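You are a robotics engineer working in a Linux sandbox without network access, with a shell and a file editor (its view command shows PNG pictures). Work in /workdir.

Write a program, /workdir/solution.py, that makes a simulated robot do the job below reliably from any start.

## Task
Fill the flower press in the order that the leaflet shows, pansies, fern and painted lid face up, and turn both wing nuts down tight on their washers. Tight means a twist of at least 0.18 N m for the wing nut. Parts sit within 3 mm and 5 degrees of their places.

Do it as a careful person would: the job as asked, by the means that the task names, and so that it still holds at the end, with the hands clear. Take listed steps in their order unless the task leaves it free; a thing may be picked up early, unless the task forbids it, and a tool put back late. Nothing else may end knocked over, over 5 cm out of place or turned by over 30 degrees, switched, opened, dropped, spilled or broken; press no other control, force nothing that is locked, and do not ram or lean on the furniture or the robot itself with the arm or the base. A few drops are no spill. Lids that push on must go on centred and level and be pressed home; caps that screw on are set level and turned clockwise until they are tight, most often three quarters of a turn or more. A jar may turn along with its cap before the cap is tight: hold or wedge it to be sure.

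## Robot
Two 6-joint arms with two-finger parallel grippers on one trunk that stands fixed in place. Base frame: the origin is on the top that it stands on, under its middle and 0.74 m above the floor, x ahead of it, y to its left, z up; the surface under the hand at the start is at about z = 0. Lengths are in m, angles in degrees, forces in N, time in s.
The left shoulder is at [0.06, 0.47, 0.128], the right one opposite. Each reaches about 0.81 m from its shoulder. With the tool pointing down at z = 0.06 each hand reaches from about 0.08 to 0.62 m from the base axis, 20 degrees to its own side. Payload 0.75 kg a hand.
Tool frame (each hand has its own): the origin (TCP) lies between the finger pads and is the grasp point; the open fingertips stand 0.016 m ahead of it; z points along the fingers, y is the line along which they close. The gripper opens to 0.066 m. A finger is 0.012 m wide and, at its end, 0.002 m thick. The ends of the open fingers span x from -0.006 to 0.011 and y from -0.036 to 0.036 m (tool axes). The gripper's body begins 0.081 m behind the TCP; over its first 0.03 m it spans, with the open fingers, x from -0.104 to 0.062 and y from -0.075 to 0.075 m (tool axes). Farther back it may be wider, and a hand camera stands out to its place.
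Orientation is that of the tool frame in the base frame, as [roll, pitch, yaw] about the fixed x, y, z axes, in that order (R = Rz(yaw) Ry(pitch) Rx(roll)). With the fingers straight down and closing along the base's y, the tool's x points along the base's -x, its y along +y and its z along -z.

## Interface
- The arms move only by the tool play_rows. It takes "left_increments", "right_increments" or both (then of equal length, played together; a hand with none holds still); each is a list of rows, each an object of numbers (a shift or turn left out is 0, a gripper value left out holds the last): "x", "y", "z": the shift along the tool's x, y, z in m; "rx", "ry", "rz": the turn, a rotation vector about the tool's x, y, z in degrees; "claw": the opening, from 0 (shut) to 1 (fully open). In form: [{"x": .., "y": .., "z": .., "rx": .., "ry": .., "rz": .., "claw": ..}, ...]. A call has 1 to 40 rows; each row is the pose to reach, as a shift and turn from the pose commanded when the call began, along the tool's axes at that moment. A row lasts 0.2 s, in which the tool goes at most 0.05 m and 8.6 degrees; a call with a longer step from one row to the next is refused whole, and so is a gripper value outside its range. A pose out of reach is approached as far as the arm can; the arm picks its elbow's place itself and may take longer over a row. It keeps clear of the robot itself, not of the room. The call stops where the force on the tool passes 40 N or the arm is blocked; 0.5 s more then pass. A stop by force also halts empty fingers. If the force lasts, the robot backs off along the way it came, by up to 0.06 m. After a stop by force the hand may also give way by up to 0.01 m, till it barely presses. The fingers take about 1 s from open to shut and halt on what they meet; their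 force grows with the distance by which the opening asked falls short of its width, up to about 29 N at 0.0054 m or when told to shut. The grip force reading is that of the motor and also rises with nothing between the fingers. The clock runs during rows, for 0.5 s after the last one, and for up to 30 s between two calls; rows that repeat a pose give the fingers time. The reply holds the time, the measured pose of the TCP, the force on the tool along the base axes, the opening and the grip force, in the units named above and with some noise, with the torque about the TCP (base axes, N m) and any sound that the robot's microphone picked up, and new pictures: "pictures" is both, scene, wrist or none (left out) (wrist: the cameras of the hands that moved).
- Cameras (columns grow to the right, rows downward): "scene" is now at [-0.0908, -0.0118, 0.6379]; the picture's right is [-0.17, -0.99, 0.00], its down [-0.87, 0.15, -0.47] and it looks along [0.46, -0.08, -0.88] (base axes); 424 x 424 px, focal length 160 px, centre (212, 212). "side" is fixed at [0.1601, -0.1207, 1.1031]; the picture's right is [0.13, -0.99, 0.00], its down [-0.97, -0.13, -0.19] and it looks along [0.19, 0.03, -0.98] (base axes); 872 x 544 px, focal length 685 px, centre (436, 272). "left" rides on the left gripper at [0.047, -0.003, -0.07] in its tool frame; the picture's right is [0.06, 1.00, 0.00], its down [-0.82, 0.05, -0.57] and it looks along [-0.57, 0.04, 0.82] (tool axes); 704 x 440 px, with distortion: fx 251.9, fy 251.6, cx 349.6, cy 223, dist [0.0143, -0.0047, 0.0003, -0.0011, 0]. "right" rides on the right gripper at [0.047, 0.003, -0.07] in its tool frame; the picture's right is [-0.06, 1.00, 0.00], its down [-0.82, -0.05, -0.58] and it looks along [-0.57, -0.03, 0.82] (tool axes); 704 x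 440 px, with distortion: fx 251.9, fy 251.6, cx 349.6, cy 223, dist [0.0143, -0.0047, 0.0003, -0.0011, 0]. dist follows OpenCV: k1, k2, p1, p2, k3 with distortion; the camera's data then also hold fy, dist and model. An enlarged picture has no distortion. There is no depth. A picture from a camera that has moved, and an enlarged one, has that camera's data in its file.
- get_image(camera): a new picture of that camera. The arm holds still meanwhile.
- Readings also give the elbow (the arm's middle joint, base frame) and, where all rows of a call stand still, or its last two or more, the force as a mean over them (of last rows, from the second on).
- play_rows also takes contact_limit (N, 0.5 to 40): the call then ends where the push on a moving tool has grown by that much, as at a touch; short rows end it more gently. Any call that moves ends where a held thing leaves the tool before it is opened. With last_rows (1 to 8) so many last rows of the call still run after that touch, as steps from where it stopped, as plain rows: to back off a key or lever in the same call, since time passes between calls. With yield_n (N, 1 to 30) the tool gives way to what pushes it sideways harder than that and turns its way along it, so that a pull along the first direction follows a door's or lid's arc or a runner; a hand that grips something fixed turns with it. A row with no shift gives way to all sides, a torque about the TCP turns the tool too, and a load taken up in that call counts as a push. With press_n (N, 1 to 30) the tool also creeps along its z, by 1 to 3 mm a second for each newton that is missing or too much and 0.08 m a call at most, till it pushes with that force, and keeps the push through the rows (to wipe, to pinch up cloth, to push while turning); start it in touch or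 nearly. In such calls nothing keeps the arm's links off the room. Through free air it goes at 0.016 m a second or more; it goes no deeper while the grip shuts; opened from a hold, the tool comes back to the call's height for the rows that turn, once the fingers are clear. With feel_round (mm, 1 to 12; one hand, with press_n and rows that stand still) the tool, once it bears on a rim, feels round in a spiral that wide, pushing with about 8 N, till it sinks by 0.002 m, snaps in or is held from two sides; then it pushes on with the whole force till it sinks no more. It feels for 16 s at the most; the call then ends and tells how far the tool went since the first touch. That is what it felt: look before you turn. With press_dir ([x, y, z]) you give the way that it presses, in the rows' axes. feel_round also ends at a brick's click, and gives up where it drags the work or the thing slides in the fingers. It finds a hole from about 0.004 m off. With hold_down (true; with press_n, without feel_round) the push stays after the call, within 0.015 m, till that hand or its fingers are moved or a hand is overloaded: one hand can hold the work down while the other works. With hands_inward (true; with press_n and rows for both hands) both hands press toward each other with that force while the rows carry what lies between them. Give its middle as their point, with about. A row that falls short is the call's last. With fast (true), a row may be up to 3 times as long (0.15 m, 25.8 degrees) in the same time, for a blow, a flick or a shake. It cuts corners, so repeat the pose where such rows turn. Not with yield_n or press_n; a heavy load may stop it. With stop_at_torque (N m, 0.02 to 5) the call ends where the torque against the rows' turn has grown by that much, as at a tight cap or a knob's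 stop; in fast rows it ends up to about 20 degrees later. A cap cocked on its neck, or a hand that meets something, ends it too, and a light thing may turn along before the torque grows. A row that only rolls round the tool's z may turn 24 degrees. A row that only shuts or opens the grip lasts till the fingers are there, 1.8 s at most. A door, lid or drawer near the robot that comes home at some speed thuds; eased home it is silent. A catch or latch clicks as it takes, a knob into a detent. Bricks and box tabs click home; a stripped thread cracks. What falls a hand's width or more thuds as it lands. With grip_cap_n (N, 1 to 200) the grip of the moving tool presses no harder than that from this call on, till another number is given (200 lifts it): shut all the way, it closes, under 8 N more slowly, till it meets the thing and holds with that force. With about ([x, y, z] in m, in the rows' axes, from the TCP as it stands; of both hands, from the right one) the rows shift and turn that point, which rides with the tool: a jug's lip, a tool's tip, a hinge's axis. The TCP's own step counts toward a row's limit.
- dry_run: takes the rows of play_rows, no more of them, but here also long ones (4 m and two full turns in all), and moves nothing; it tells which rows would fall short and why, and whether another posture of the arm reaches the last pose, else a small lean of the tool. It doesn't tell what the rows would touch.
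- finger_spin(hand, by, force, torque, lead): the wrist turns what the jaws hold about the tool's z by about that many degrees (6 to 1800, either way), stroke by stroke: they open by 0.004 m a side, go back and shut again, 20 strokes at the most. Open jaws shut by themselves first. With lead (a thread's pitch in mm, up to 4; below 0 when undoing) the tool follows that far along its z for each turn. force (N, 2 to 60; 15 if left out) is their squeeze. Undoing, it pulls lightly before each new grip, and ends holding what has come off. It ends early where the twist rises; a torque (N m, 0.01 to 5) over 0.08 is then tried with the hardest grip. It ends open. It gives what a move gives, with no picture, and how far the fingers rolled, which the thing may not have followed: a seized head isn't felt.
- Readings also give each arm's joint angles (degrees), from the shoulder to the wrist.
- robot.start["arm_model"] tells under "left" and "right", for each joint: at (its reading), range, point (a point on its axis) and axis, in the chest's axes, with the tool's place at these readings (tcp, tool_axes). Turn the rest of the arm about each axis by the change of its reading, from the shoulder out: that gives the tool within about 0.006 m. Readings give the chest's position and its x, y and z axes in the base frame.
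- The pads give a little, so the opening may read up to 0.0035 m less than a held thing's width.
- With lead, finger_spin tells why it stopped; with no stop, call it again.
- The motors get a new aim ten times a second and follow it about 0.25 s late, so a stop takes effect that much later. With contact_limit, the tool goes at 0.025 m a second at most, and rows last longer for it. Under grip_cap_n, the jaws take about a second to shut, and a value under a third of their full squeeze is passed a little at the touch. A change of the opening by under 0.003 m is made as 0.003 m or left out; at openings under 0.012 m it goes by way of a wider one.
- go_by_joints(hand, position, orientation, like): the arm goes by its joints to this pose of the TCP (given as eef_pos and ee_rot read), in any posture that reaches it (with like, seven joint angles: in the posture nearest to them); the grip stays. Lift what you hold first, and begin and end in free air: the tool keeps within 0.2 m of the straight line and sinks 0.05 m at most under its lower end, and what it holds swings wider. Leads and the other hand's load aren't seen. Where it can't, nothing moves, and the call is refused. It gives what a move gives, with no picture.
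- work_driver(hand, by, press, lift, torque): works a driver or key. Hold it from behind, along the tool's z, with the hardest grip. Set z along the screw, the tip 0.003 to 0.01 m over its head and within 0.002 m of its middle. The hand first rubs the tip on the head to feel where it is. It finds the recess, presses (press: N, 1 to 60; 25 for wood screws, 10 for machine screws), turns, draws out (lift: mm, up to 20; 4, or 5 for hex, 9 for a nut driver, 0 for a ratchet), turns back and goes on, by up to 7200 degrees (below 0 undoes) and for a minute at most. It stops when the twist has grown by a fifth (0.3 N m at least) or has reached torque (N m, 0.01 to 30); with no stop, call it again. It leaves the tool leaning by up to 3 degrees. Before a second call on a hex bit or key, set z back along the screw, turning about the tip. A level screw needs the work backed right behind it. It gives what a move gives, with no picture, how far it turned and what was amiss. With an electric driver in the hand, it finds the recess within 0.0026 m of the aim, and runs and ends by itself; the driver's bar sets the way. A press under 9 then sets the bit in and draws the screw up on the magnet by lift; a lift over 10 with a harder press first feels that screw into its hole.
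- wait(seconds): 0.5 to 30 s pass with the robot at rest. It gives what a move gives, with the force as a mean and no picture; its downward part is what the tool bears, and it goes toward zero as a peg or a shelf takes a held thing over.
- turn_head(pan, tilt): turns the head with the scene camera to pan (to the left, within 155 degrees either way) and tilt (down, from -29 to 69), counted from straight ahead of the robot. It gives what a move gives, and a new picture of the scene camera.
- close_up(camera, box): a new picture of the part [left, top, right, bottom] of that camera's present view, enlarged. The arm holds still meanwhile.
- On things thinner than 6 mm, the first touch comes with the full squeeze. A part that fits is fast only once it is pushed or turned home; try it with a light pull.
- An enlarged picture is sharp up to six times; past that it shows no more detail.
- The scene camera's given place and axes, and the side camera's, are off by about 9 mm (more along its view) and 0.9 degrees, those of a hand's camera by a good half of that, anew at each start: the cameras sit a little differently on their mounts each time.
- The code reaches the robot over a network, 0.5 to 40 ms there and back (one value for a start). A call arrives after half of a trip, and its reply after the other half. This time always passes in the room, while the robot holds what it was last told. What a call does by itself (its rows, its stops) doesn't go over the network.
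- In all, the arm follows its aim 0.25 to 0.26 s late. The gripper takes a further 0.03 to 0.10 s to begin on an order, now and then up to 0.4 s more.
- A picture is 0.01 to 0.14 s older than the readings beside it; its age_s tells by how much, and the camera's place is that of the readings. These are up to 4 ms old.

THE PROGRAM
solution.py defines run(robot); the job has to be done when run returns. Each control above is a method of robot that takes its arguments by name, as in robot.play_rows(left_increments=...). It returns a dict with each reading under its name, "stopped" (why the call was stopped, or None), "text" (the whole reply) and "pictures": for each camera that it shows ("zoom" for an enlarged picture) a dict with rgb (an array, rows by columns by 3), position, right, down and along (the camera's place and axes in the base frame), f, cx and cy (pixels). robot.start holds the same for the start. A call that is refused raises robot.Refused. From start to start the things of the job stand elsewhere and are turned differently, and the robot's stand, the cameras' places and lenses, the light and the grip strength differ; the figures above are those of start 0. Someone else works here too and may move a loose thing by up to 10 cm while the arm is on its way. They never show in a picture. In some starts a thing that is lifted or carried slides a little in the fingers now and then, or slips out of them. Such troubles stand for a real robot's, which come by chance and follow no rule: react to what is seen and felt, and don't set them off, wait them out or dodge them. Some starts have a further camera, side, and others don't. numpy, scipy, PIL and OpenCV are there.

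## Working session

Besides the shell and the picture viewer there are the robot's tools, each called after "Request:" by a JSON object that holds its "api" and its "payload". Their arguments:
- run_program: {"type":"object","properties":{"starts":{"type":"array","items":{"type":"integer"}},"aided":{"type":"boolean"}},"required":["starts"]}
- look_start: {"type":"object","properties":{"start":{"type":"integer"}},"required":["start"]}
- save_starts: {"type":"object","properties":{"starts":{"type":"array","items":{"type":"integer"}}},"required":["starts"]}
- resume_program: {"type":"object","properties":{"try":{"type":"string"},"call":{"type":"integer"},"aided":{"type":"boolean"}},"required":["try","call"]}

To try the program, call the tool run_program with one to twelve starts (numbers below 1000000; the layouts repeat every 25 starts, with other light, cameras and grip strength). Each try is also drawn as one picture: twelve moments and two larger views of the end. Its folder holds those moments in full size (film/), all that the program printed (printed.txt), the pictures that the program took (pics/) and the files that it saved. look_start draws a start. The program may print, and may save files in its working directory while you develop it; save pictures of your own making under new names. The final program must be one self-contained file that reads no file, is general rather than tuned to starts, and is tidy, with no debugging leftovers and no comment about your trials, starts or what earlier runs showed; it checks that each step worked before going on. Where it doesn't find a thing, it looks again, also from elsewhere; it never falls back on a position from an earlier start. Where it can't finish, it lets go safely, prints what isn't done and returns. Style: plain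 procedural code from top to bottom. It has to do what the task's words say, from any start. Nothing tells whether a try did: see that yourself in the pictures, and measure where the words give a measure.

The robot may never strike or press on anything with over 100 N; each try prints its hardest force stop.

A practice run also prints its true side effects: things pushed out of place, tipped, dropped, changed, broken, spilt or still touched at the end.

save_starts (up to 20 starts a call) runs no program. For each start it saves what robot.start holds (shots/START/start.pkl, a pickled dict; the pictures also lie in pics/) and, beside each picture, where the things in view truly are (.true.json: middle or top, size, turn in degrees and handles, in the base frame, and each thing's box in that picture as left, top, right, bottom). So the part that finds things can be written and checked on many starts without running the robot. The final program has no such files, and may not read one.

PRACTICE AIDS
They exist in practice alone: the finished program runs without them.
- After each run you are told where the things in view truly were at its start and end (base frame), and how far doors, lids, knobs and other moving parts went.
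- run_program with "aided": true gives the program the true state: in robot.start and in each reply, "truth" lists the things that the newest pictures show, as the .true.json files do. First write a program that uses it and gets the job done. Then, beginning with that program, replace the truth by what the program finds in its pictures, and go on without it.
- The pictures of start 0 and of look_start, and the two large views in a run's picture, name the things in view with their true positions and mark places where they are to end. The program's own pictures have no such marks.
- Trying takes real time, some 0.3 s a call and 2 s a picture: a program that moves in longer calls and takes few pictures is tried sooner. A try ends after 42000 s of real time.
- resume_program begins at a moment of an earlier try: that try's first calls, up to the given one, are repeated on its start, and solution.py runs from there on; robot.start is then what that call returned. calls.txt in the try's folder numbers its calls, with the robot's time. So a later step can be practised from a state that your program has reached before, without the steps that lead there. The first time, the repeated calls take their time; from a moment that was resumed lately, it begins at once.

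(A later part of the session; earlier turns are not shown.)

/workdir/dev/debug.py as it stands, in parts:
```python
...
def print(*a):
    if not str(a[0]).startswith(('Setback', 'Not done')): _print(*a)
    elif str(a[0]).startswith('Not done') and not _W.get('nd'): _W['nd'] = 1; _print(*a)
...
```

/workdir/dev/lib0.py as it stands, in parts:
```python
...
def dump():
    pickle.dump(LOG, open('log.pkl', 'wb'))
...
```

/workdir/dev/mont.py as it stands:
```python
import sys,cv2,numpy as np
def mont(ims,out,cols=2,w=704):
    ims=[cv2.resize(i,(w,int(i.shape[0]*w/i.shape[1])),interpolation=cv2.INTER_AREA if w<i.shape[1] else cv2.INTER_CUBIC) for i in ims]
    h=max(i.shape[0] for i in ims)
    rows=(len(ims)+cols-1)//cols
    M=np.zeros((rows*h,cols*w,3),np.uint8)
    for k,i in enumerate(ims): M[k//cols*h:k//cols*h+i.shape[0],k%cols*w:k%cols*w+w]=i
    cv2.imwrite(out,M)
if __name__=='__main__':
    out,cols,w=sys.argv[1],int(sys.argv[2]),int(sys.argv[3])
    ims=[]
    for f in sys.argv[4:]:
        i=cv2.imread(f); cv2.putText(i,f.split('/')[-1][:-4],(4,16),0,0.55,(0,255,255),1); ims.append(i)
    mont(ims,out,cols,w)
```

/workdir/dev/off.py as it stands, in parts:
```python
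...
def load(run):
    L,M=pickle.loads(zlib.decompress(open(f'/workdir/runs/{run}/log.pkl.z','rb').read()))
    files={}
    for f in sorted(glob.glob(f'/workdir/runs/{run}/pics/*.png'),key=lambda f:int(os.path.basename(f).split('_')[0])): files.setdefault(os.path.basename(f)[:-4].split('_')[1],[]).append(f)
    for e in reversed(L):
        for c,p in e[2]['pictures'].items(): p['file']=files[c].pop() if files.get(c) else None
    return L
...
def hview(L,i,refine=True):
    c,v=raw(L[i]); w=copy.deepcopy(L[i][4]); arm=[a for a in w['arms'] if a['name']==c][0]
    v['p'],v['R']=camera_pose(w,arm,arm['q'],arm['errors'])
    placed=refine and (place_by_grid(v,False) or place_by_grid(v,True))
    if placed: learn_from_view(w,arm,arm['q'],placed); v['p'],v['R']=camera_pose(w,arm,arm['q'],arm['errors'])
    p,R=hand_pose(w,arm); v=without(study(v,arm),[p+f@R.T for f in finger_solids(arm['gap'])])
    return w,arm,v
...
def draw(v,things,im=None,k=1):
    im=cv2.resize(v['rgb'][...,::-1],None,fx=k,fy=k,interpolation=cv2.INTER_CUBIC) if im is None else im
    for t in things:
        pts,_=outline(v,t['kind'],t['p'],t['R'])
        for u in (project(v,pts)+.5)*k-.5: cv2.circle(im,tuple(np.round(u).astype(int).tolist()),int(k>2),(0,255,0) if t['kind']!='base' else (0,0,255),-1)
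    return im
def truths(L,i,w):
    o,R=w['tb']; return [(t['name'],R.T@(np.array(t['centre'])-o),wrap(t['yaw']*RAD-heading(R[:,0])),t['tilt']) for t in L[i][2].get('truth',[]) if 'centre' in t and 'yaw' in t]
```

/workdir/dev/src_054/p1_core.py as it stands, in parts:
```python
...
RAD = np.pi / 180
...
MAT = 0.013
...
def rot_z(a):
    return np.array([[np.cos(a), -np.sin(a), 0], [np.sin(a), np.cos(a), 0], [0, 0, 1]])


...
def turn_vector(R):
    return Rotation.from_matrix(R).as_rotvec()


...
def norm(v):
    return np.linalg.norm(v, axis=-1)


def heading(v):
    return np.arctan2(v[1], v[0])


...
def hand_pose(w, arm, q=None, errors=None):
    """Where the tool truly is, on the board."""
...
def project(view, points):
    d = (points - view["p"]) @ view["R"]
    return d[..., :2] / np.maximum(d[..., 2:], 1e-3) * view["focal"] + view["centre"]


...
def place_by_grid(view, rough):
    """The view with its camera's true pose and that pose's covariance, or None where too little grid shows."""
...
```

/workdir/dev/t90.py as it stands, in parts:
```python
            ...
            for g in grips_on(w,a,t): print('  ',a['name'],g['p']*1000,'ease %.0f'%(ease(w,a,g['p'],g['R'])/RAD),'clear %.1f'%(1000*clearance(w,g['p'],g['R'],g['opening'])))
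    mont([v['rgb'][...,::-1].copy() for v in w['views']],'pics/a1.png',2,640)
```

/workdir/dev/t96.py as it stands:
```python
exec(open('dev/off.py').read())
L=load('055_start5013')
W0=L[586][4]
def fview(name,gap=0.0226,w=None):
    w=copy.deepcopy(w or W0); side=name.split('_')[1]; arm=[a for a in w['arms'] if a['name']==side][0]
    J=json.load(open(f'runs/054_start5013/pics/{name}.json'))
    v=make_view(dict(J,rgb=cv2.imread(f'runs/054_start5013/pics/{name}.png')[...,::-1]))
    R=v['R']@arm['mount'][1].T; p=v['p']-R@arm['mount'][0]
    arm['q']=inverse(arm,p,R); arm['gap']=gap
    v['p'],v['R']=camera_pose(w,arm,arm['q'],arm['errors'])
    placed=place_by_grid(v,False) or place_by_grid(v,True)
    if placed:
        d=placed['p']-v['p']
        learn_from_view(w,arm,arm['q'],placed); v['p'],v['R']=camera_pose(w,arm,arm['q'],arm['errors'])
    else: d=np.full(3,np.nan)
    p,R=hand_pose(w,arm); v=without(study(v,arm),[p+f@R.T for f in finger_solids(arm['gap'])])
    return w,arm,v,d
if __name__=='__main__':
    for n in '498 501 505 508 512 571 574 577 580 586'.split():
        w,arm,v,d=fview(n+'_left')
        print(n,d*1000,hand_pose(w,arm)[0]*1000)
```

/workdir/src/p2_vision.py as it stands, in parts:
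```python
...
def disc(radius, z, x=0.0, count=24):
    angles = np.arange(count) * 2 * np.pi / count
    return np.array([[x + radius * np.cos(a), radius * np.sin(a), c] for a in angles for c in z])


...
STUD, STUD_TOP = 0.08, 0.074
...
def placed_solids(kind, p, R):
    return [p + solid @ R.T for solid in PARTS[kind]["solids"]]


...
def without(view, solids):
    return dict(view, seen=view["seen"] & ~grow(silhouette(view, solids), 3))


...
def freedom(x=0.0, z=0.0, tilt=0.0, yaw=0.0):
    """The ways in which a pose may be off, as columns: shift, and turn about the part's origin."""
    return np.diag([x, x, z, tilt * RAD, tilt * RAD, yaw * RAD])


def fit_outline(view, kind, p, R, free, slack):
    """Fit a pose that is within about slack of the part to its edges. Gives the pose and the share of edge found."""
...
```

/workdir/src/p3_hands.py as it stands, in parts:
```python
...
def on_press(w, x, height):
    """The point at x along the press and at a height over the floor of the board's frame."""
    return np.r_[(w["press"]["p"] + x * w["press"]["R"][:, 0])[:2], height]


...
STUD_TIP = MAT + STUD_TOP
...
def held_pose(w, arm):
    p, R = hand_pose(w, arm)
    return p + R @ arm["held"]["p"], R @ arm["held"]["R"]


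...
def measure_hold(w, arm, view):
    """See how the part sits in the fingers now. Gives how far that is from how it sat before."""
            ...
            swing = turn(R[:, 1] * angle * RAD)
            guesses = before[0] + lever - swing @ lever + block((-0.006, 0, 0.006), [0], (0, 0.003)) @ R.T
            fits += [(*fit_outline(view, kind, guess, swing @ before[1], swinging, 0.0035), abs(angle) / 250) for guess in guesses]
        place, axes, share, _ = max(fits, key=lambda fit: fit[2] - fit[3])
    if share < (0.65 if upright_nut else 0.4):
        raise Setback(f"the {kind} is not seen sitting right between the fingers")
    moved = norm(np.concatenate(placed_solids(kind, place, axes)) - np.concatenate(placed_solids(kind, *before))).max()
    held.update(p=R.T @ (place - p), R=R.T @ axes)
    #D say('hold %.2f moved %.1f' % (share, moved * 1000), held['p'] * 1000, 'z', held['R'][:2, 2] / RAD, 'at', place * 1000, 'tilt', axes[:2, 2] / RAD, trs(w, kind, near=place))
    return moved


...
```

```bash
cd /workdir; cat > dev/t97.py <<'E'
exec(open('dev/t96.py').read().split("if __name__")[0])
w=copy.deepcopy(W0)
for n in '485 490 498 501 505 508'.split():
    w,arm,v,d=fview(n+'_left',w=w)
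ims=[]
for n in '498 501 505 508 512 571 574 577 580 586'.split():
    w,arm,v,d=fview(n+'_left',w=w)
    press=w['press']; arm['held']=copy.deepcopy(W0['arms'][0]['held'])
    arm['held']['p']=np.array([0.003,0,0.014])
    try:
        measure_hold(w,arm,v); measure_hold(w,arm,v)
    except Setback as e: print(e)
    hp=held_pose(w,arm)
    stud=on_press(w,STUD,MAT); other = on_press(w, -STUD, MAT) + disc(0.02, (0.05, 0.09))
    view=without(v,placed_solids('washer',*hp)+[other])
    across = rot_z(heading(stud - view["p"]))[:, 1]
    guesses = press["p"] + np.outer(np.linspace(-0.003, 0.003, 5), across)
    fits = [fit_outline(view, "studs", guess, press["R"], freedom(x=0.002), 0.0015) for guess in guesses]
    p,_,share=max(fits,key=lambda f:f[2])
    print(n,'d',d*1000,'held',arm['held']['p']*1000,arm['held']['R'][:2,2]/RAD,'at',hp[0]*1000,'stud %.2f'%share,(p+STUD*press['R'][:,0])*1000, 'across',across[:2])
    im=draw(v,[dict(kind='washer',p=hp[0],R=hp[1]),dict(kind='studs',p=p,R=press['R'])],k=4)
    c=(project(v,hp[0])*4).astype(int); s=(project(v,np.r_[stud[:2],STUD_TIP])*4).astype(int)
    def crop(c): 
        x=np.clip(c[0]-200,0,im.shape[1]-400); y=np.clip(c[1]-200,0,im.shape[0]-400); o=im[y:y+400,x:x+400].copy(); cv2.putText(o,n,(4,18),0,0.6,(0,255,255),2); return o
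    ims.append(crop(c if n not in('501','505','574','577') else s))
mont(ims,'pics/a1.png',5,320)
E
python3 dev/t97.py
```

```text
498 d [-0.2  0.1 -1. ] held [ 5.1 -0.6  8.2] [0.1 0. ] at [-144.8  159.2  111.2] stud 0.52 [-143.8  189.    13. ] across [0.9 0.4]
501 d [ 1.3  1.1 -0.1] held [ 3.6 -0.1 10.4] [0.1 0. ] at [-70.4 188.4 109.6] stud 0.81 [-144.3  188.6   13. ] across [ 0.1 -1. ]
505 d [-1.  -0.1 -0.2] held [ 4.1 -0.4  9.7] [ 0.1 -0. ] at [-144.5  263.2  111.8] stud 0.53 [-143.1  185.9   13. ] across [1.  0.1]
508 d [-0.7  0.2 -0.1] held [ 4.  -0.2 10. ] [ 0.1 -0. ] at [-143.5  190.9  109.2] stud 0.00 [-148.4  186.3   13. ] across [1.  0.1]
512 d [ 0.1  0.1 -0.2] held [ 0.5  0.3 16. ] [-23.    0.7] at [-142.9  184.2   78.6] stud 0.00 [-148.4  186.3   13. ] across [1.  0.1]
571 d [-0.2 -0.1 -0.9] held [ 3.5 -0.7 14.8] [0.1 0. ] at [-144.1  157.9  103.4] stud 0.53 [-143.8  189.1   13. ] across [0.9 0.4]
574 d [ 1.4  0.8 -0.2] held [ 2.6 -0.5 15.6] [0.1 0. ] at [-72.  187.1 103.2] stud 0.81 [-144.2  188.8   13. ] across [ 0.1 -1. ]
577 d [-0.9 -0.1 -0.3] held [ 2.9 -0.8 15.1] [0.1 0. ] at [-144.5  260.1  105.9] stud 0.54 [-143.1  186.5   13. ] across [1.  0.1]
580 d [-0.4  0.2 -0.1] held [ 3.1 -0.5 15.1] [0.1 0. ] at [-143.7  191.1  105.5] stud 0.00 [-148.4  186.3   13. ] across [1.  0.1]
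586 d [-0.   0.1  0. ] held [ 2.9 -0.3 16.4] [-15.9  -0.6] at [-143.8  189.6   78. ] stud 0.00 [-148.4  186.3   13. ] across [1.  0.1]
```

View /workdir/pics/a1.png

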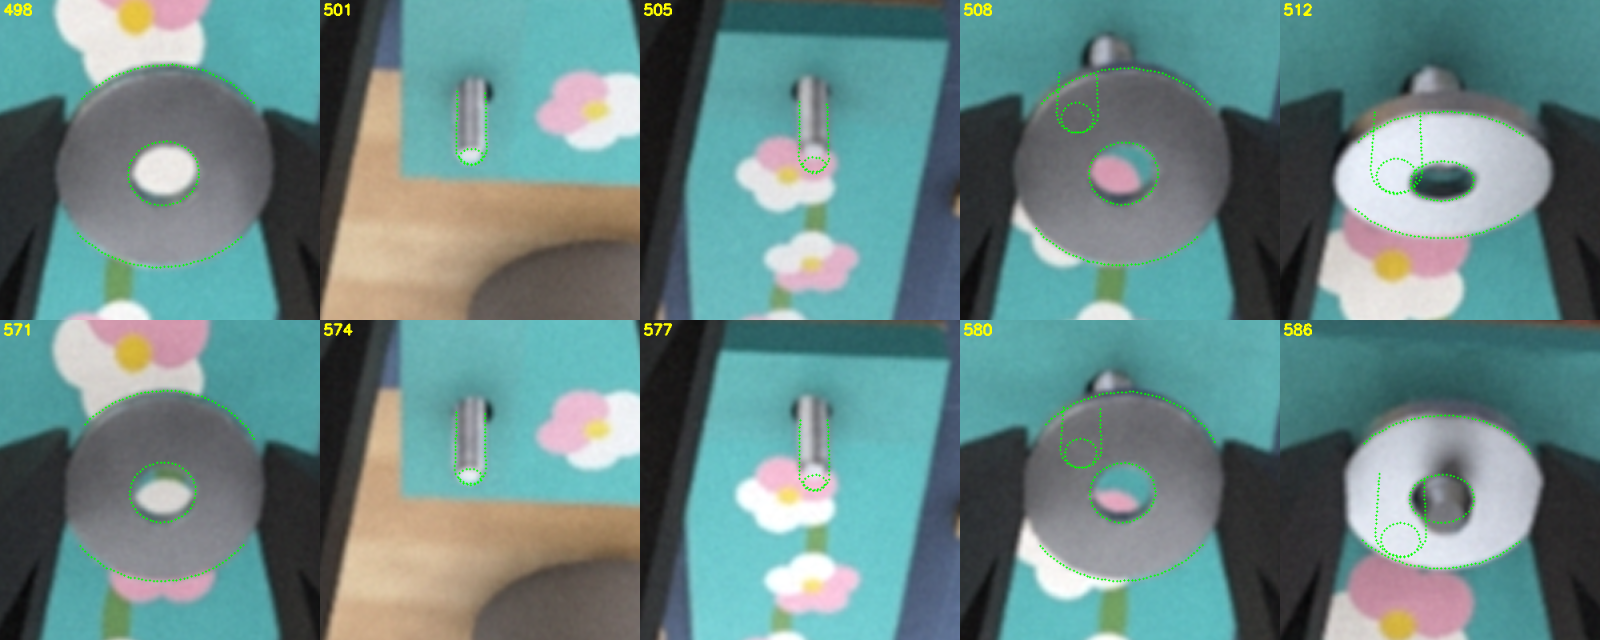

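```bash
cd /workdir; P=runs/054_start5013/pics; cat > dev/crop.py <<'E'
import sys,cv2,numpy as np
sys.path.insert(0,'dev'); from mont import mont
run=sys.argv[1]; x0,y0,x1,y1=map(int,sys.argv[2].split(',')); ims=[]
for n in sys.argv[5:]:
    im=cv2.imread(f'runs/{run}/pics/{n}.png')
    if 'zoom' not in n: im=im[y0:y1,x0:x1]
    im=cv2.resize(im,(int(sys.argv[4]),int(sys.argv[4])*(y1-y0)//(x1-x0)),interpolation=cv2.INTER_CUBIC); cv2.putText(im,n,(4,18),0,0.55,(0,255,255),2); ims.append(im)
mont(ims,'pics/a1.png',int(sys.argv[3]),int(sys.argv[4]))
E
python3 dev/crop.py 054_start5013 230,40,490,300 6 260 623_left 628_left 648_right 655_right 671_left 678_left 696_left 715_right 723_right 744_left 762_left 765_left 769_left 782_left 788_left 795_left 814_left 832_left 835_left 840_left 853_left 873_left 878_left 897_left 902_left 908_left 916_left 921_right 927_left 932_right
```

```text
(no output)
```

View /workdir/pics/a1.png

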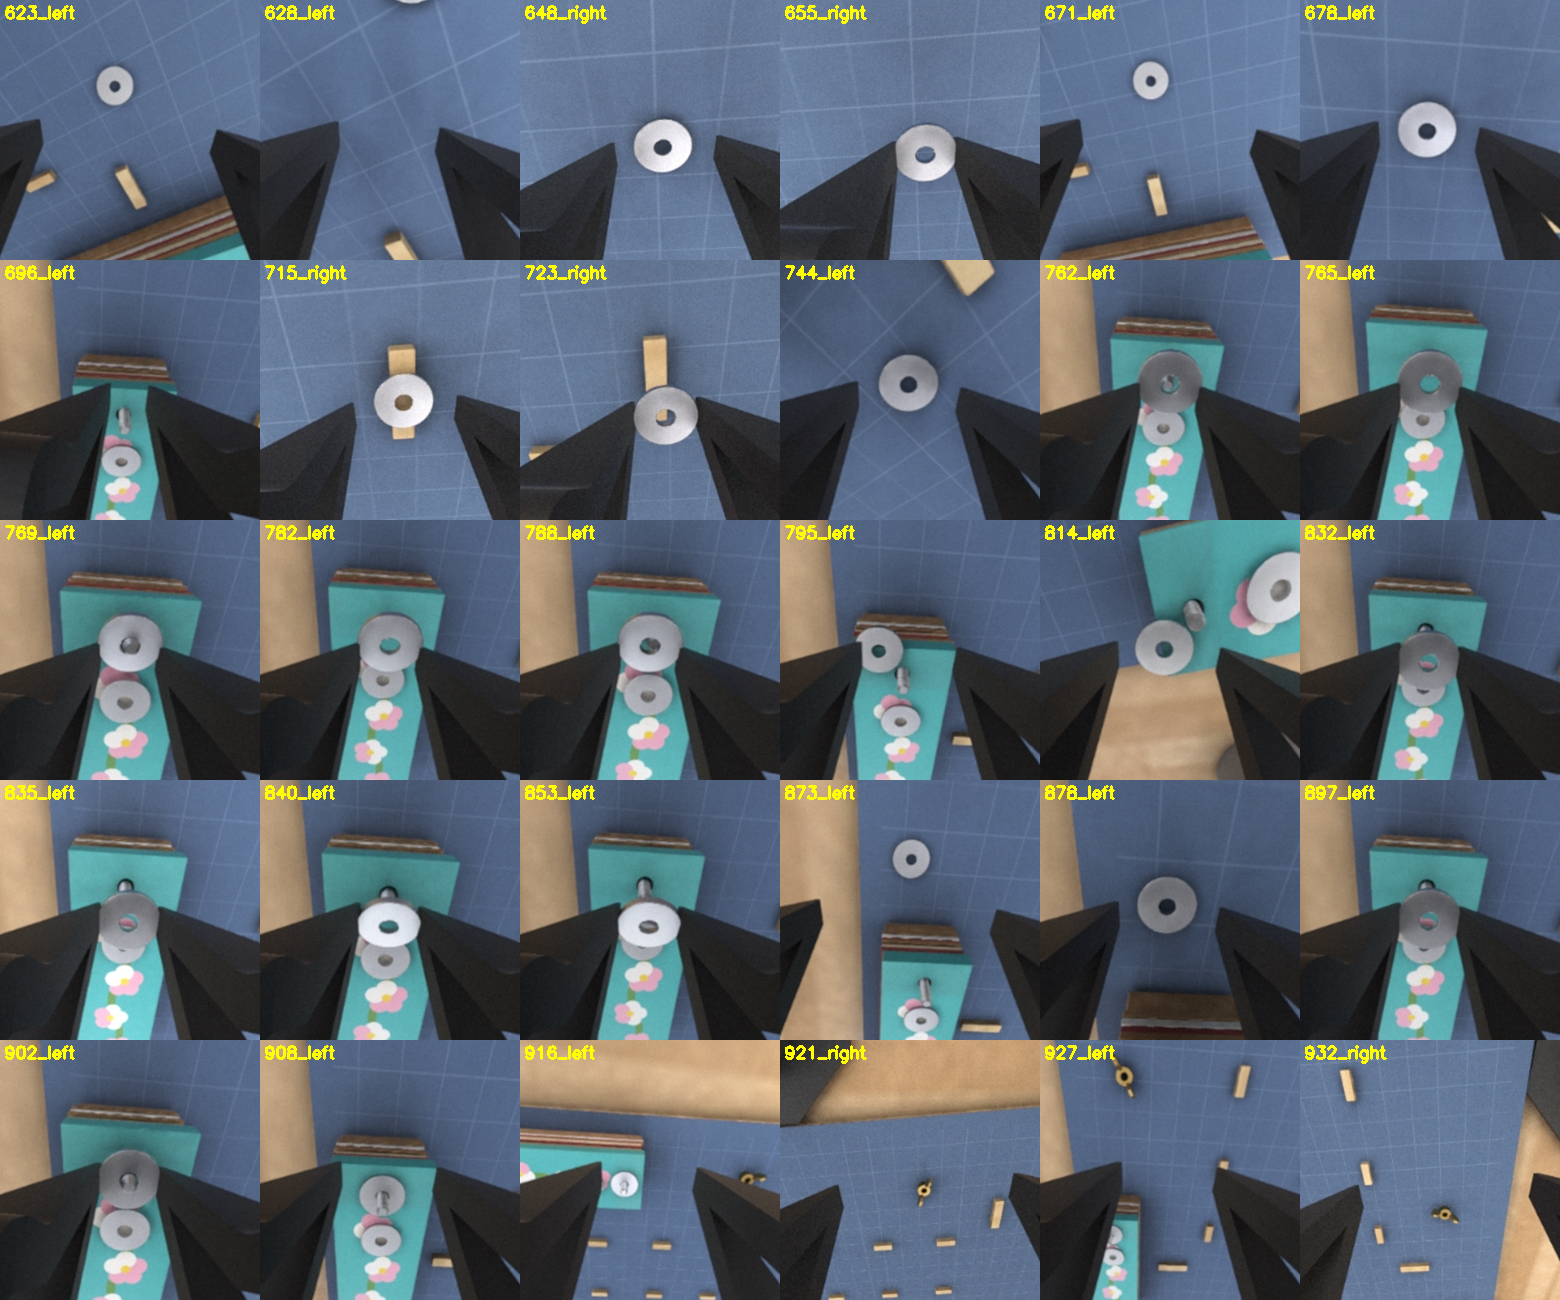

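```bash
cd /workdir; cat > dev/t98.py <<'E'
exec(open('dev/t96.py').read().split("if __name__")[0])
def stud_in(w,v,p0):
    press=w['press']
    stud=p0+STUD*press['R'][:,0]; other = on_press(w, -STUD, MAT) + disc(0.02, (0.05, 0.09))
    view=without(v,[other])
    across = rot_z(heading(stud - view["p"]))[:, 1]
    guesses = p0 + np.outer(np.linspace(-0.003, 0.003, 5), across)
    fits = [fit_outline(view, "studs", guess, press["R"], freedom(x=0.002), 0.0015) for guess in guesses]
    p,_,share=max(fits,key=lambda f:f[2])
    return share,(p0+across*(across@(p-p0))+STUD*press['R'][:,0])*1000
p0=np.array([-0.145,0.107,MAT])
w=copy.deepcopy(W0)
for n in '485 490'.split(): w,arm,v,d=fview(n+'_left',w=w)
for n in '498 501 505 508 512 519 522 571 574 577 580 586 593 596 756 759 762 776 779 825 828 891 894'.split():
    w,arm,v,d=fview(n+'_left',w=w)
    pl=place_by_grid(v,False)
    print(n,'cam',v['p']*1000,'resid',(pl['p']-v['p'])*1000,turn_vector(pl['R']@v['R'].T)*1000,'sd',np.sqrt(np.diag(pl['spread']))*1000,'model %.2f %s'%stud_in(w,v,p0),'placed %.2f %s'%stud_in(w,dict(v,p=pl['p'],R=pl['R']),p0))
for k in (586,589,592,595,599):
    w,arm,v=hview(L,k); pl=place_by_grid(v,False)
    print(k,'cam',v['p']*1000,'resid',(pl['p']-v['p'])*1000,turn_vector(pl['R']@v['R'].T)*1000,'model %.2f %s'%stud_in(w,v,p0),'placed %.2f %s'%stud_in(w,dict(v,p=pl['p'],R=pl['R']),p0))
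E
python3 dev/t98.py
```

```text
498 cam [-151.   198.4  191.2] resid [-0.7  0.6 -0.7] [-1.1 -3.5 -0.8] sd [0.3 0.5 0.6 2.2 2.2 1.2] model 0.61 [-143.4  188.    13. ] placed 0.55 [-143.3  188.1   13. ]
501 cam [-29.8 195.6 192.3] resid [ 0.4  0.9 -0.1] [-2.4  1.7 -0.4] sd [0.4 0.2 0.1 0.6 2.2 0.4] model 0.83 [-145.4  188.4   13. ] placed 0.79 [-145.5  188.9   13. ]
505 cam [-151.9  303.9  193.5] resid [-0.7  0.3 -0.3] [-1.8 -1.9 -0.4] sd [0.3 0.4 0.4 2.1 1.7 0.9] model 0.52 [-143.   187.1   13. ] placed 0.54 [-143.5  187.1   13. ]
508 cam [-150.3  230.9  191.6] resid [-0.4  0.4 -0.2] [-1.7 -1.5 -0.6] sd [0.3 0.4 0.5 2.1 2.1 0.9] model 0.10 [-148.2  186.7   13. ] placed 0.11 [-148.2  186.7   13. ]
512 cam [-150.5  228.   166.8] resid [-0.   0.3 -0.2] [-1.7 -0.6 -0.6] sd [0.3 0.4 0.5 2.  2.2 1. ] model 0.43 [-144.4  187.1   13. ] placed 0.44 [-144.4  187.1   13. ]
519 cam [-30.6 195.3 188.8] resid [ 0.6  0.5 -0.2] [-1.3  2.  -0.2] sd [0.4 0.2 0.1 0.6 2.1 0.4] model 0.80 [-145.5  188.6   13. ] placed 0.78 [-145.5  188.9   13. ]
522 cam [-151.2  303.9  191.6] resid [-0.5  0.  -0.2] [-0.9 -1.4  0. ] sd [0.3 0.5 0.4 2.3 1.7 0.9] model 0.58 [-143.2  187.1   13. ] placed 0.56 [-143.5  187.1   13. ]
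571 cam [-150.7  199.   190.2] resid [-0.4 -0.  -0.7] [ 0.1 -2.6 -0.2] sd [0.3 0.5 0.6 2.3 2.1 1.2] model 0.59 [-143.4  187.9   13. ] placed 0.57 [-143.5  187.9   13. ]
574 cam [-30.4 194.2 191.2] resid [ 0.6  0.4 -0.1] [-1.   2.2 -0.2] sd [0.4 0.2 0.1 0.6 2.1 0.4] model 0.81 [-145.5  188.8   13. ] placed 0.81 [-145.5  189.    13. ]
577 cam [-151.5  302.4  192.8] resid [-0.5  0.1 -0.3] [-0.9 -1.4 -0.1] sd [0.3 0.4 0.4 2.1 1.7 0.9] model 0.87 [-143.2  187.1   13. ] placed 0.56 [-143.5  187.1   13. ]
580 cam [-150.3  232.3  192.9] resid [-0.2  0.2 -0.2] [-0.8 -0.9 -0.6] sd [0.3 0.4 0.5 2.  2.  0.9] model 0.12 [-143.6  187.2   13. ] placed 0.13 [-143.6  187.2   13. ]
586 cam [-150.4  229.5  167.5] resid [-0.1  0.2 -0.1] [-1.  -0.5 -0.4] sd [0.3 0.4 0.5 2.  2.3 1. ] model 0.76 [-143.3  187.2   13. ] placed 0.76 [-143.4  187.2   13. ]
593 cam [-30.4 195.8 190.7] resid [ 0.5  0.2 -0.1] [-0.5  2.  -0. ] sd [0.4 0.2 0.1 0.6 2.1 0.4] model 0.81 [-145.5  188.9   13. ] placed 0.79 [-145.5  189.1   13. ]
596 cam [-151.6  303.1  193.2] resid [-0.3 -0.  -0.2] [-0.6 -0.7  0. ] sd [0.3 0.4 0.4 2.1 1.7 0.8] model 0.49 [-143.3  187.1   13. ] placed 0.54 [-143.3  187.1   13. ]
756 cam [-29.8 195.6 189.6] resid [ 0.3  0.2 -0.1] [-0.2  1.3 -0.2] sd [0.4 0.2 0.1 0.6 2.1 0.4] model 0.81 [-145.5  189.    13. ] placed 0.80 [-145.5  189.1   13. ]
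759 cam [-151.6  304.4  192.4] resid [-0.4 -0.2 -0. ] [ 0.4 -1.4  0.2] sd [0.3 0.5 0.4 2.3 1.8 0.9] model 0.81 [-143.2  187.1   13. ] placed 0.81 [-143.5  187.1   13. ]
762 cam [-151.3  234.1  193.6] resid [-0.1  0.2  0.1] [-0.8  0.1 -0.3] sd [0.3 0.5 0.5 2.3 2.2 0.9] model 0.50 [-144.3  187.1   13. ] placed 0.50 [-144.4  187.1   13. ]
776 cam [-29.  194.5 191.3] resid [ 0.4  0.1 -0. ] [-0.2  1.4 -0.2] sd [0.4 0.2 0.1 0.6 2.  0.4] model 0.77 [-145.5  188.7   13. ] placed 0.76 [-145.5  188.8   13. ]
779 cam [-152.1  304.2  196. ] resid [-0.4 -0.2 -0.2] [ 0.2 -1.4  0.1] sd [0.3 0.4 0.4 1.9 1.7 0.8] model 0.74 [-143.2  187.1   13. ] placed 0.79 [-143.4  187.1   13. ]
825 cam [-29.  196.8 188.9] resid [ 0.4  0.2 -0.1] [-0.1  1.5 -0. ] sd [0.4 0.2 0.1 0.6 2.2 0.4] model 0.82 [-145.5  188.6   13. ] placed 0.82 [-145.5  188.7   13. ]
828 cam [-151.2  303.5  191.8] resid [-0.5 -0.1 -0.3] [ 0.  -1.7 -0. ] sd [0.3 0.5 0.4 2.2 1.8 0.9] model 0.86 [-143.2  187.1   13. ] placed 0.83 [-143.4  187.1   13. ]
891 cam [-29.8 197.  186.9] resid [ 0.3  0.2 -0.1] [-0.4  1.3 -0.1] sd [0.4 0.2 0.1 0.6 2.  0.4] model 0.81 [-145.5  188.6   13. ] placed 0.80 [-145.5  188.7   13. ]
894 cam [-151.3  304.3  190.4] resid [-0.4 -0.1 -0.2] [ 0.1 -1.2 -0.1] sd [0.3 0.4 0.4 2.2 1.7 0.9] model 0.66 [-143.2  187.1   13. ] placed 0.65 [-143.4  187.1   13. ]
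586 cam [-152.9  197.3  189.5] resid [-0.2 -0.2 -0.6] [ 0.8 -1.8  0.2] model 0.61 [-145.4  186.9   13. ] placed 0.59 [-145.5  186.9   13. ]
589 cam [-31.1 193.8 192.7] resid [ 0.4 -0.1  0. ] [ 0.7  1.8 -0.1] model 0.83 [-145.2  186.5   13. ] placed 0.83 [-145.2  186.4   13. ]
592 cam [-153.1  301.1  192.7] resid [-0.3 -0.1 -0.2] [ 0.5 -1.3  0.1] model 0.90 [-145.1  187.    13. ] placed 0.90 [-145.2  187.    13. ]
595 cam [-152.5  229.3  191.8] resid [-0.1 -0.1 -0. ] [ 0.4 -0.4  0.4] model 0.20 [-148.2  186.5   13. ] placed 0.22 [-148.3  186.5   13. ]
599 cam [-152.4  226.1  163.7] resid [0.1 0.  0.1] [ 0.1  0.7 -0.3] model 0.73 [-145.2  187.    13. ] placed 0.73 [-145.1  187.    13. ]
```

```bash
cd /workdir; ls runs/054_start5013/pics/*.png | sed 's/.*\///;s/.png//' | sort -n | awk -F_ '$1>935' | grep -v zoom | tr '\n' ' '; python3 dev/crop.py 054_start5013 200,20,500,320 6 260 949_right 983_right 1006_right 1045_right 1057_right 1062_right 1069_right 1090_right 1096_right 1123_right 1129_right 1135_right 1160_right 1199_right 1313_right 1425_right 1443_right 1450_right 1476_right 1482_right 1489_right 1537_right 1542_right 1571_right 1577_right 1582_right 1607_right 1641_right 1698_right 1732_right
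```

```text
937_left 943_right 949_right 961_left 967_right 972_left 977_right 983_right 995_left 1000_right 1006_right 1019_left 1024_right 1029_left 1034_right 1039_left 1045_right 1057_right 1062_right 1069_right 1084_right 1090_right 1096_right 1111_left 1117_right 1123_right 1129_right 1135_right 1149_left 1154_right 1160_right 1173_left 1178_right 1183_left 1188_right 1194_right 1199_right 1212_left 1217_right 1222_left 1227_right 1234_right 1239_right 1252_left 1257_right 1262_left 1267_right 1273_right 1278_right 1291_left 1297_right 1302_left 1307_right 1313_right 1325_left 1330_right 1335_left 1340_right 1346_right 1351_right 1365_left 1370_right 1375_left 1380_right 1386_right 1398_left 1403_right 1408_left 1413_right 1418_left 1425_right 1437_right 1443_right 1450_right 1465_left 1470_right 1476_right 1482_right 1489_right 1505_left 1510_right 1515_left 1520_right 1525_left 1531_right 1537_right 1542_right 1555_left 1561_right 1566_left 1571_right 1577_right 1582_right 1607_right 1619_left 1624_right 1629_left 1634_right 1641_right 1653_left 1658_right 1663_left 1668_right 1674_right 1687_left 1692_right 1698_right 1710_left 1715_right 1720_left 1725_right 1732_right 
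```

View /workdir/pics/a1.png

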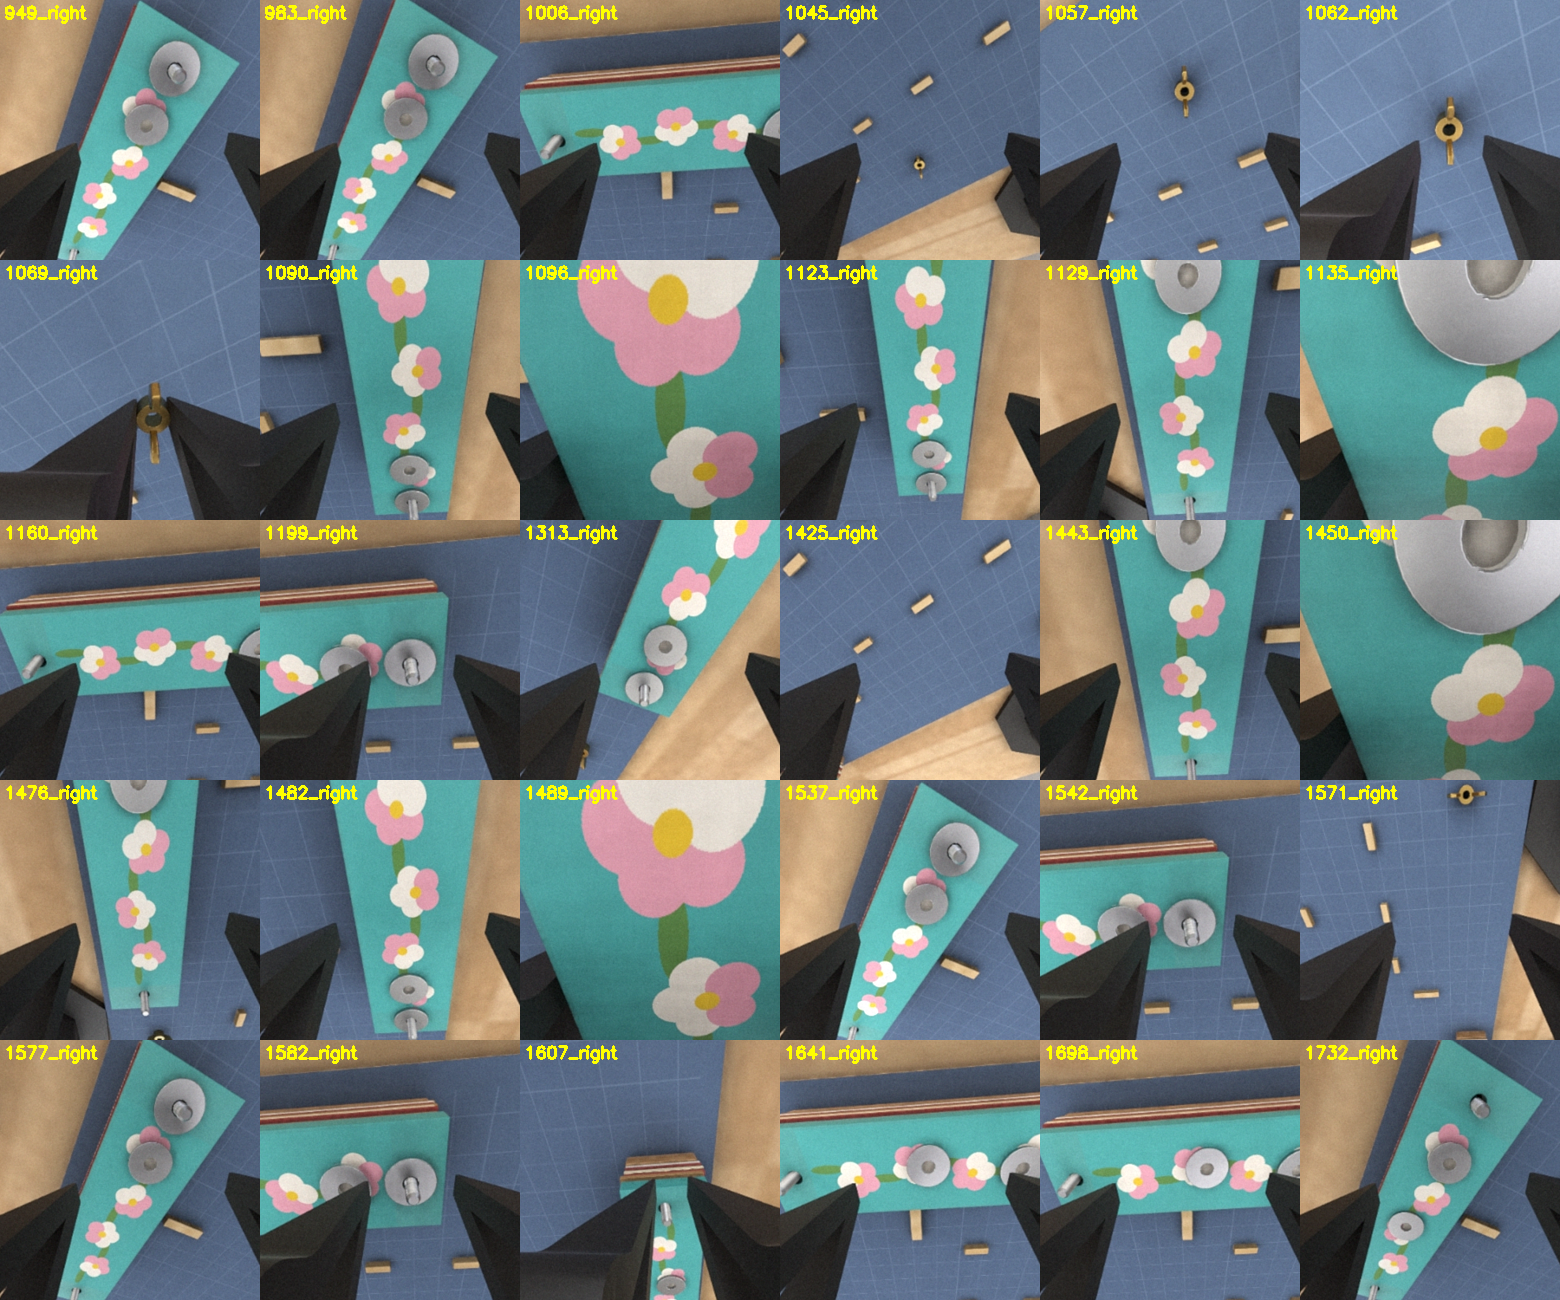

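```bash
cd /workdir; cat > dev/t99.py <<'E'
exec(open('dev/t96.py').read().split("if __name__")[0])
w=copy.deepcopy(W0)
for n in '485 490 498 501 505'.split(): w,arm,v,d=fview(n+'_left',w=w)
ims=[]
for seq in ('753 762 765 769 773 782 788','822 832 835 840 888 897 902'):
  held=copy.deepcopy(W0['arms'][0]['held']); held['p']=np.array([0.003,0,0.0155])
  for n in seq.split():
    w,arm,v,d=fview(n+'_left',w=w)
    if n=='888': held=copy.deepcopy(W0['arms'][0]['held']); held['p']=np.array([0.003,0,0.0155])
    arm['held']=held
    try: m=measure_hold(w,arm,v)
    except Setback as e: print(e); m=0
    hp=held_pose(w,arm)
    print(n,'moved %.1f'%(m*1000),'held',arm['held']['p']*1000,arm['held']['R'][:2,2]/RAD,'at',hp[0]*1000,'hand',hand_pose(w,arm)[0]*1000)
    im=draw(v,[dict(kind='washer',p=hp[0],R=hp[1])],k=4)
    c=np.array([355,175])*4
    o=im[c[1]-200:c[1]+200,c[0]-200:c[0]+200].copy(); cv2.putText(o,n,(4,18),0,0.6,(0,255,255),2); ims.append(o)
mont(ims,'pics/a1.png',7,225)
E
python3 dev/t99.py
```

```text
753 moved 1.2 held [ 4.1 -0.4 15.7] [0.1 0. ] at [-144.4  158.3   98.7] hand [-144.   154.2  114.4]
762 moved 5.7 held [ 9.5 -0.4 17.2] [-2.2 -0.2] at [-144.5  198.4  104.7] hand [-144.   189.   121.9]
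765 moved 0.0 held [ 9.5 -0.4 17.2] [-2.2 -0.2] at [-143.4  190.4  100.9] hand [-142.9  180.9  118.1]
769 moved 4.6 held [ 7.6  0.1 21.4] [-2.2 -0.2] at [-143.7  187.8   76.4] hand [-143.4  179.4   97.5]
773 moved 0.4 held [ 7.3  0.  21.5] [-2.2 -0.2] at [-143.6  159.7   97. ] hand [-143.5  152.3  118.5]
782 moved 0.2 held [ 7.3  0.1 21.7] [-2.2 -0.2] at [-143.2  190.5  100.3] hand [-143.2  183.2  122. ]
788 moved 0.3 held [ 7.2  0.1 22. ] [-2.2 -0.2] at [-145.4  188.4   83.1] hand [-145.2  180.6  104.9]
822 moved 2.5 held [ 1.8 -0.  16.9] [-3.2  0.1] at [-143.6  156.6  100.9] hand [-143.5  154.8  117.8]
832 moved 3.4 held [ 3.8 -0.4 14.2] [-3.7  0. ] at [-143.6  191.7  103.6] hand [-143.1  188.   117.8]
835 moved 0.2 held [ 3.7 -0.5 14.3] [-3.7  0.1] at [-143.5  189.5  103.6] hand [-143.   185.8  117.9]
840 moved 7.1 held [ 1.   0.1 17.7] [-17.7  -0.4] at [-143.5  184.7   82.8] hand [-143.7  183.7  100.6]
888 moved 0.9 held [ 3.9 -0.2 15.5] [0.1 0. ] at [-143.5  160.4  101.6] hand [-143.2  156.4  117.1]
897 moved 0.3 held [ 3.7 -0.3 15.6] [0.1 0. ] at [-143.7  190.   103. ] hand [-143.4  186.3  118.6]
902 moved 0.2 held [ 3.6 -0.3 15.7] [0.1 0. ] at [-143.7  189.9   80.4] hand [-143.3  186.    96. ]
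```

View /workdir/pics/a1.png

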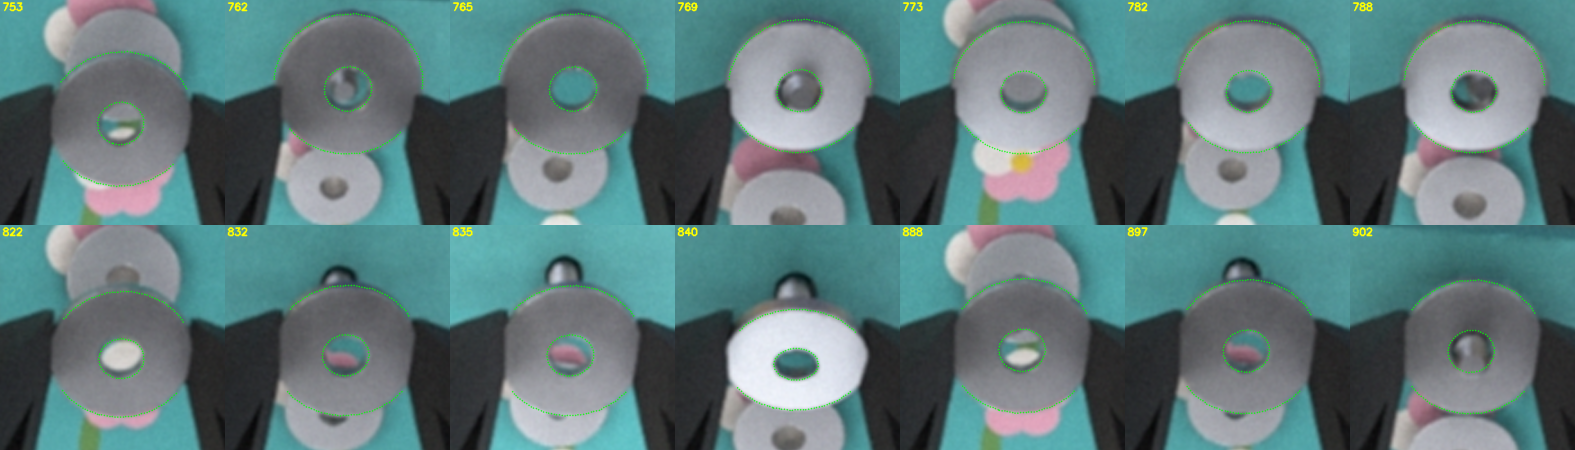

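```bash
cd /workdir; ls runs/*/log.pkl.z | wc -l; ls runs/*/log.pkl.z | sed 's/runs.//;s/_start.*//' | sort | uniq -c | tr '\n' ' '; df -h /workdir | tail -1; cat > dev/t100.py <<'E'
exec(open('dev/off.py').read())
D=[]
for f in sorted(glob.glob('runs/*/log.pkl.z')):
    run=f.split('/')[1]
    if int(run[:3])<26: continue
    try: L=load(run)
    except Exception as e: print(run,e); continue
    n=0
    for i,e in enumerate(L):
        c=list(e[2]['pictures'])
        if not c or c[0] not in('left','right') or not e[4] or not e[2].get('truth') or 'tb' not in e[4]: continue
        arm=[a for a in e[4]['arms'] if a['name']==c[0]][0]
        if not arm['held'] or arm['held']['kind']!='washer' or 'see' not in e[3] or 'measure_bare_stud' in e[3] or not e[2]['pictures'][c[0]]['file']: continue
        try: w,arm,v=hview(L,i)
        except Exception as ex: continue
        hp=held_pose(w,arm); T=[t for t in truths(L,i,w) if 'washer' in t[0]]
        if not T: continue
        t=min(T,key=lambda t:norm(t[1]-hp[0]))
        if norm(t[1]-hp[0])>0.025: continue
        p,R=hand_pose(w,arm)
        D.append(dict(run=run,i=i,where=e[3][3],true=R.T@(t[1]-p),tilt=t[3],w={k:w[k] for k in('arms','board','press')},side=c[0],file=e[2]['pictures'][c[0]]['file'],pic=e[2]['pictures'][c[0]],cam=(v['p'],v['R']))); n+=1
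print(len(D)); pickle.dump(D,open('dev/wash.pkl','wb'))
E
time python3 dev/t100.py
```

```text
109
      6 006       1 007       2 008       1 009       1 010       1 011       1 012       4 013       2 014       1 015       1 016       1 017       1 018       1 019       1 020       1 021       1 022       1 023       1 024       1 025       1 026       3 027       6 028       2 029       1 030       6 031       1 032       1 033       1 034       6 035       1 036       1 037       1 038       1 039      12 040      12 045       1 048       8 049       1 050      10 051       1 052       1 053       1 055 /dev/vda        252G  8.2G   73G  11% /
404
real	0m43.726s
user	0m43.314s
sys	0m0.840s
```

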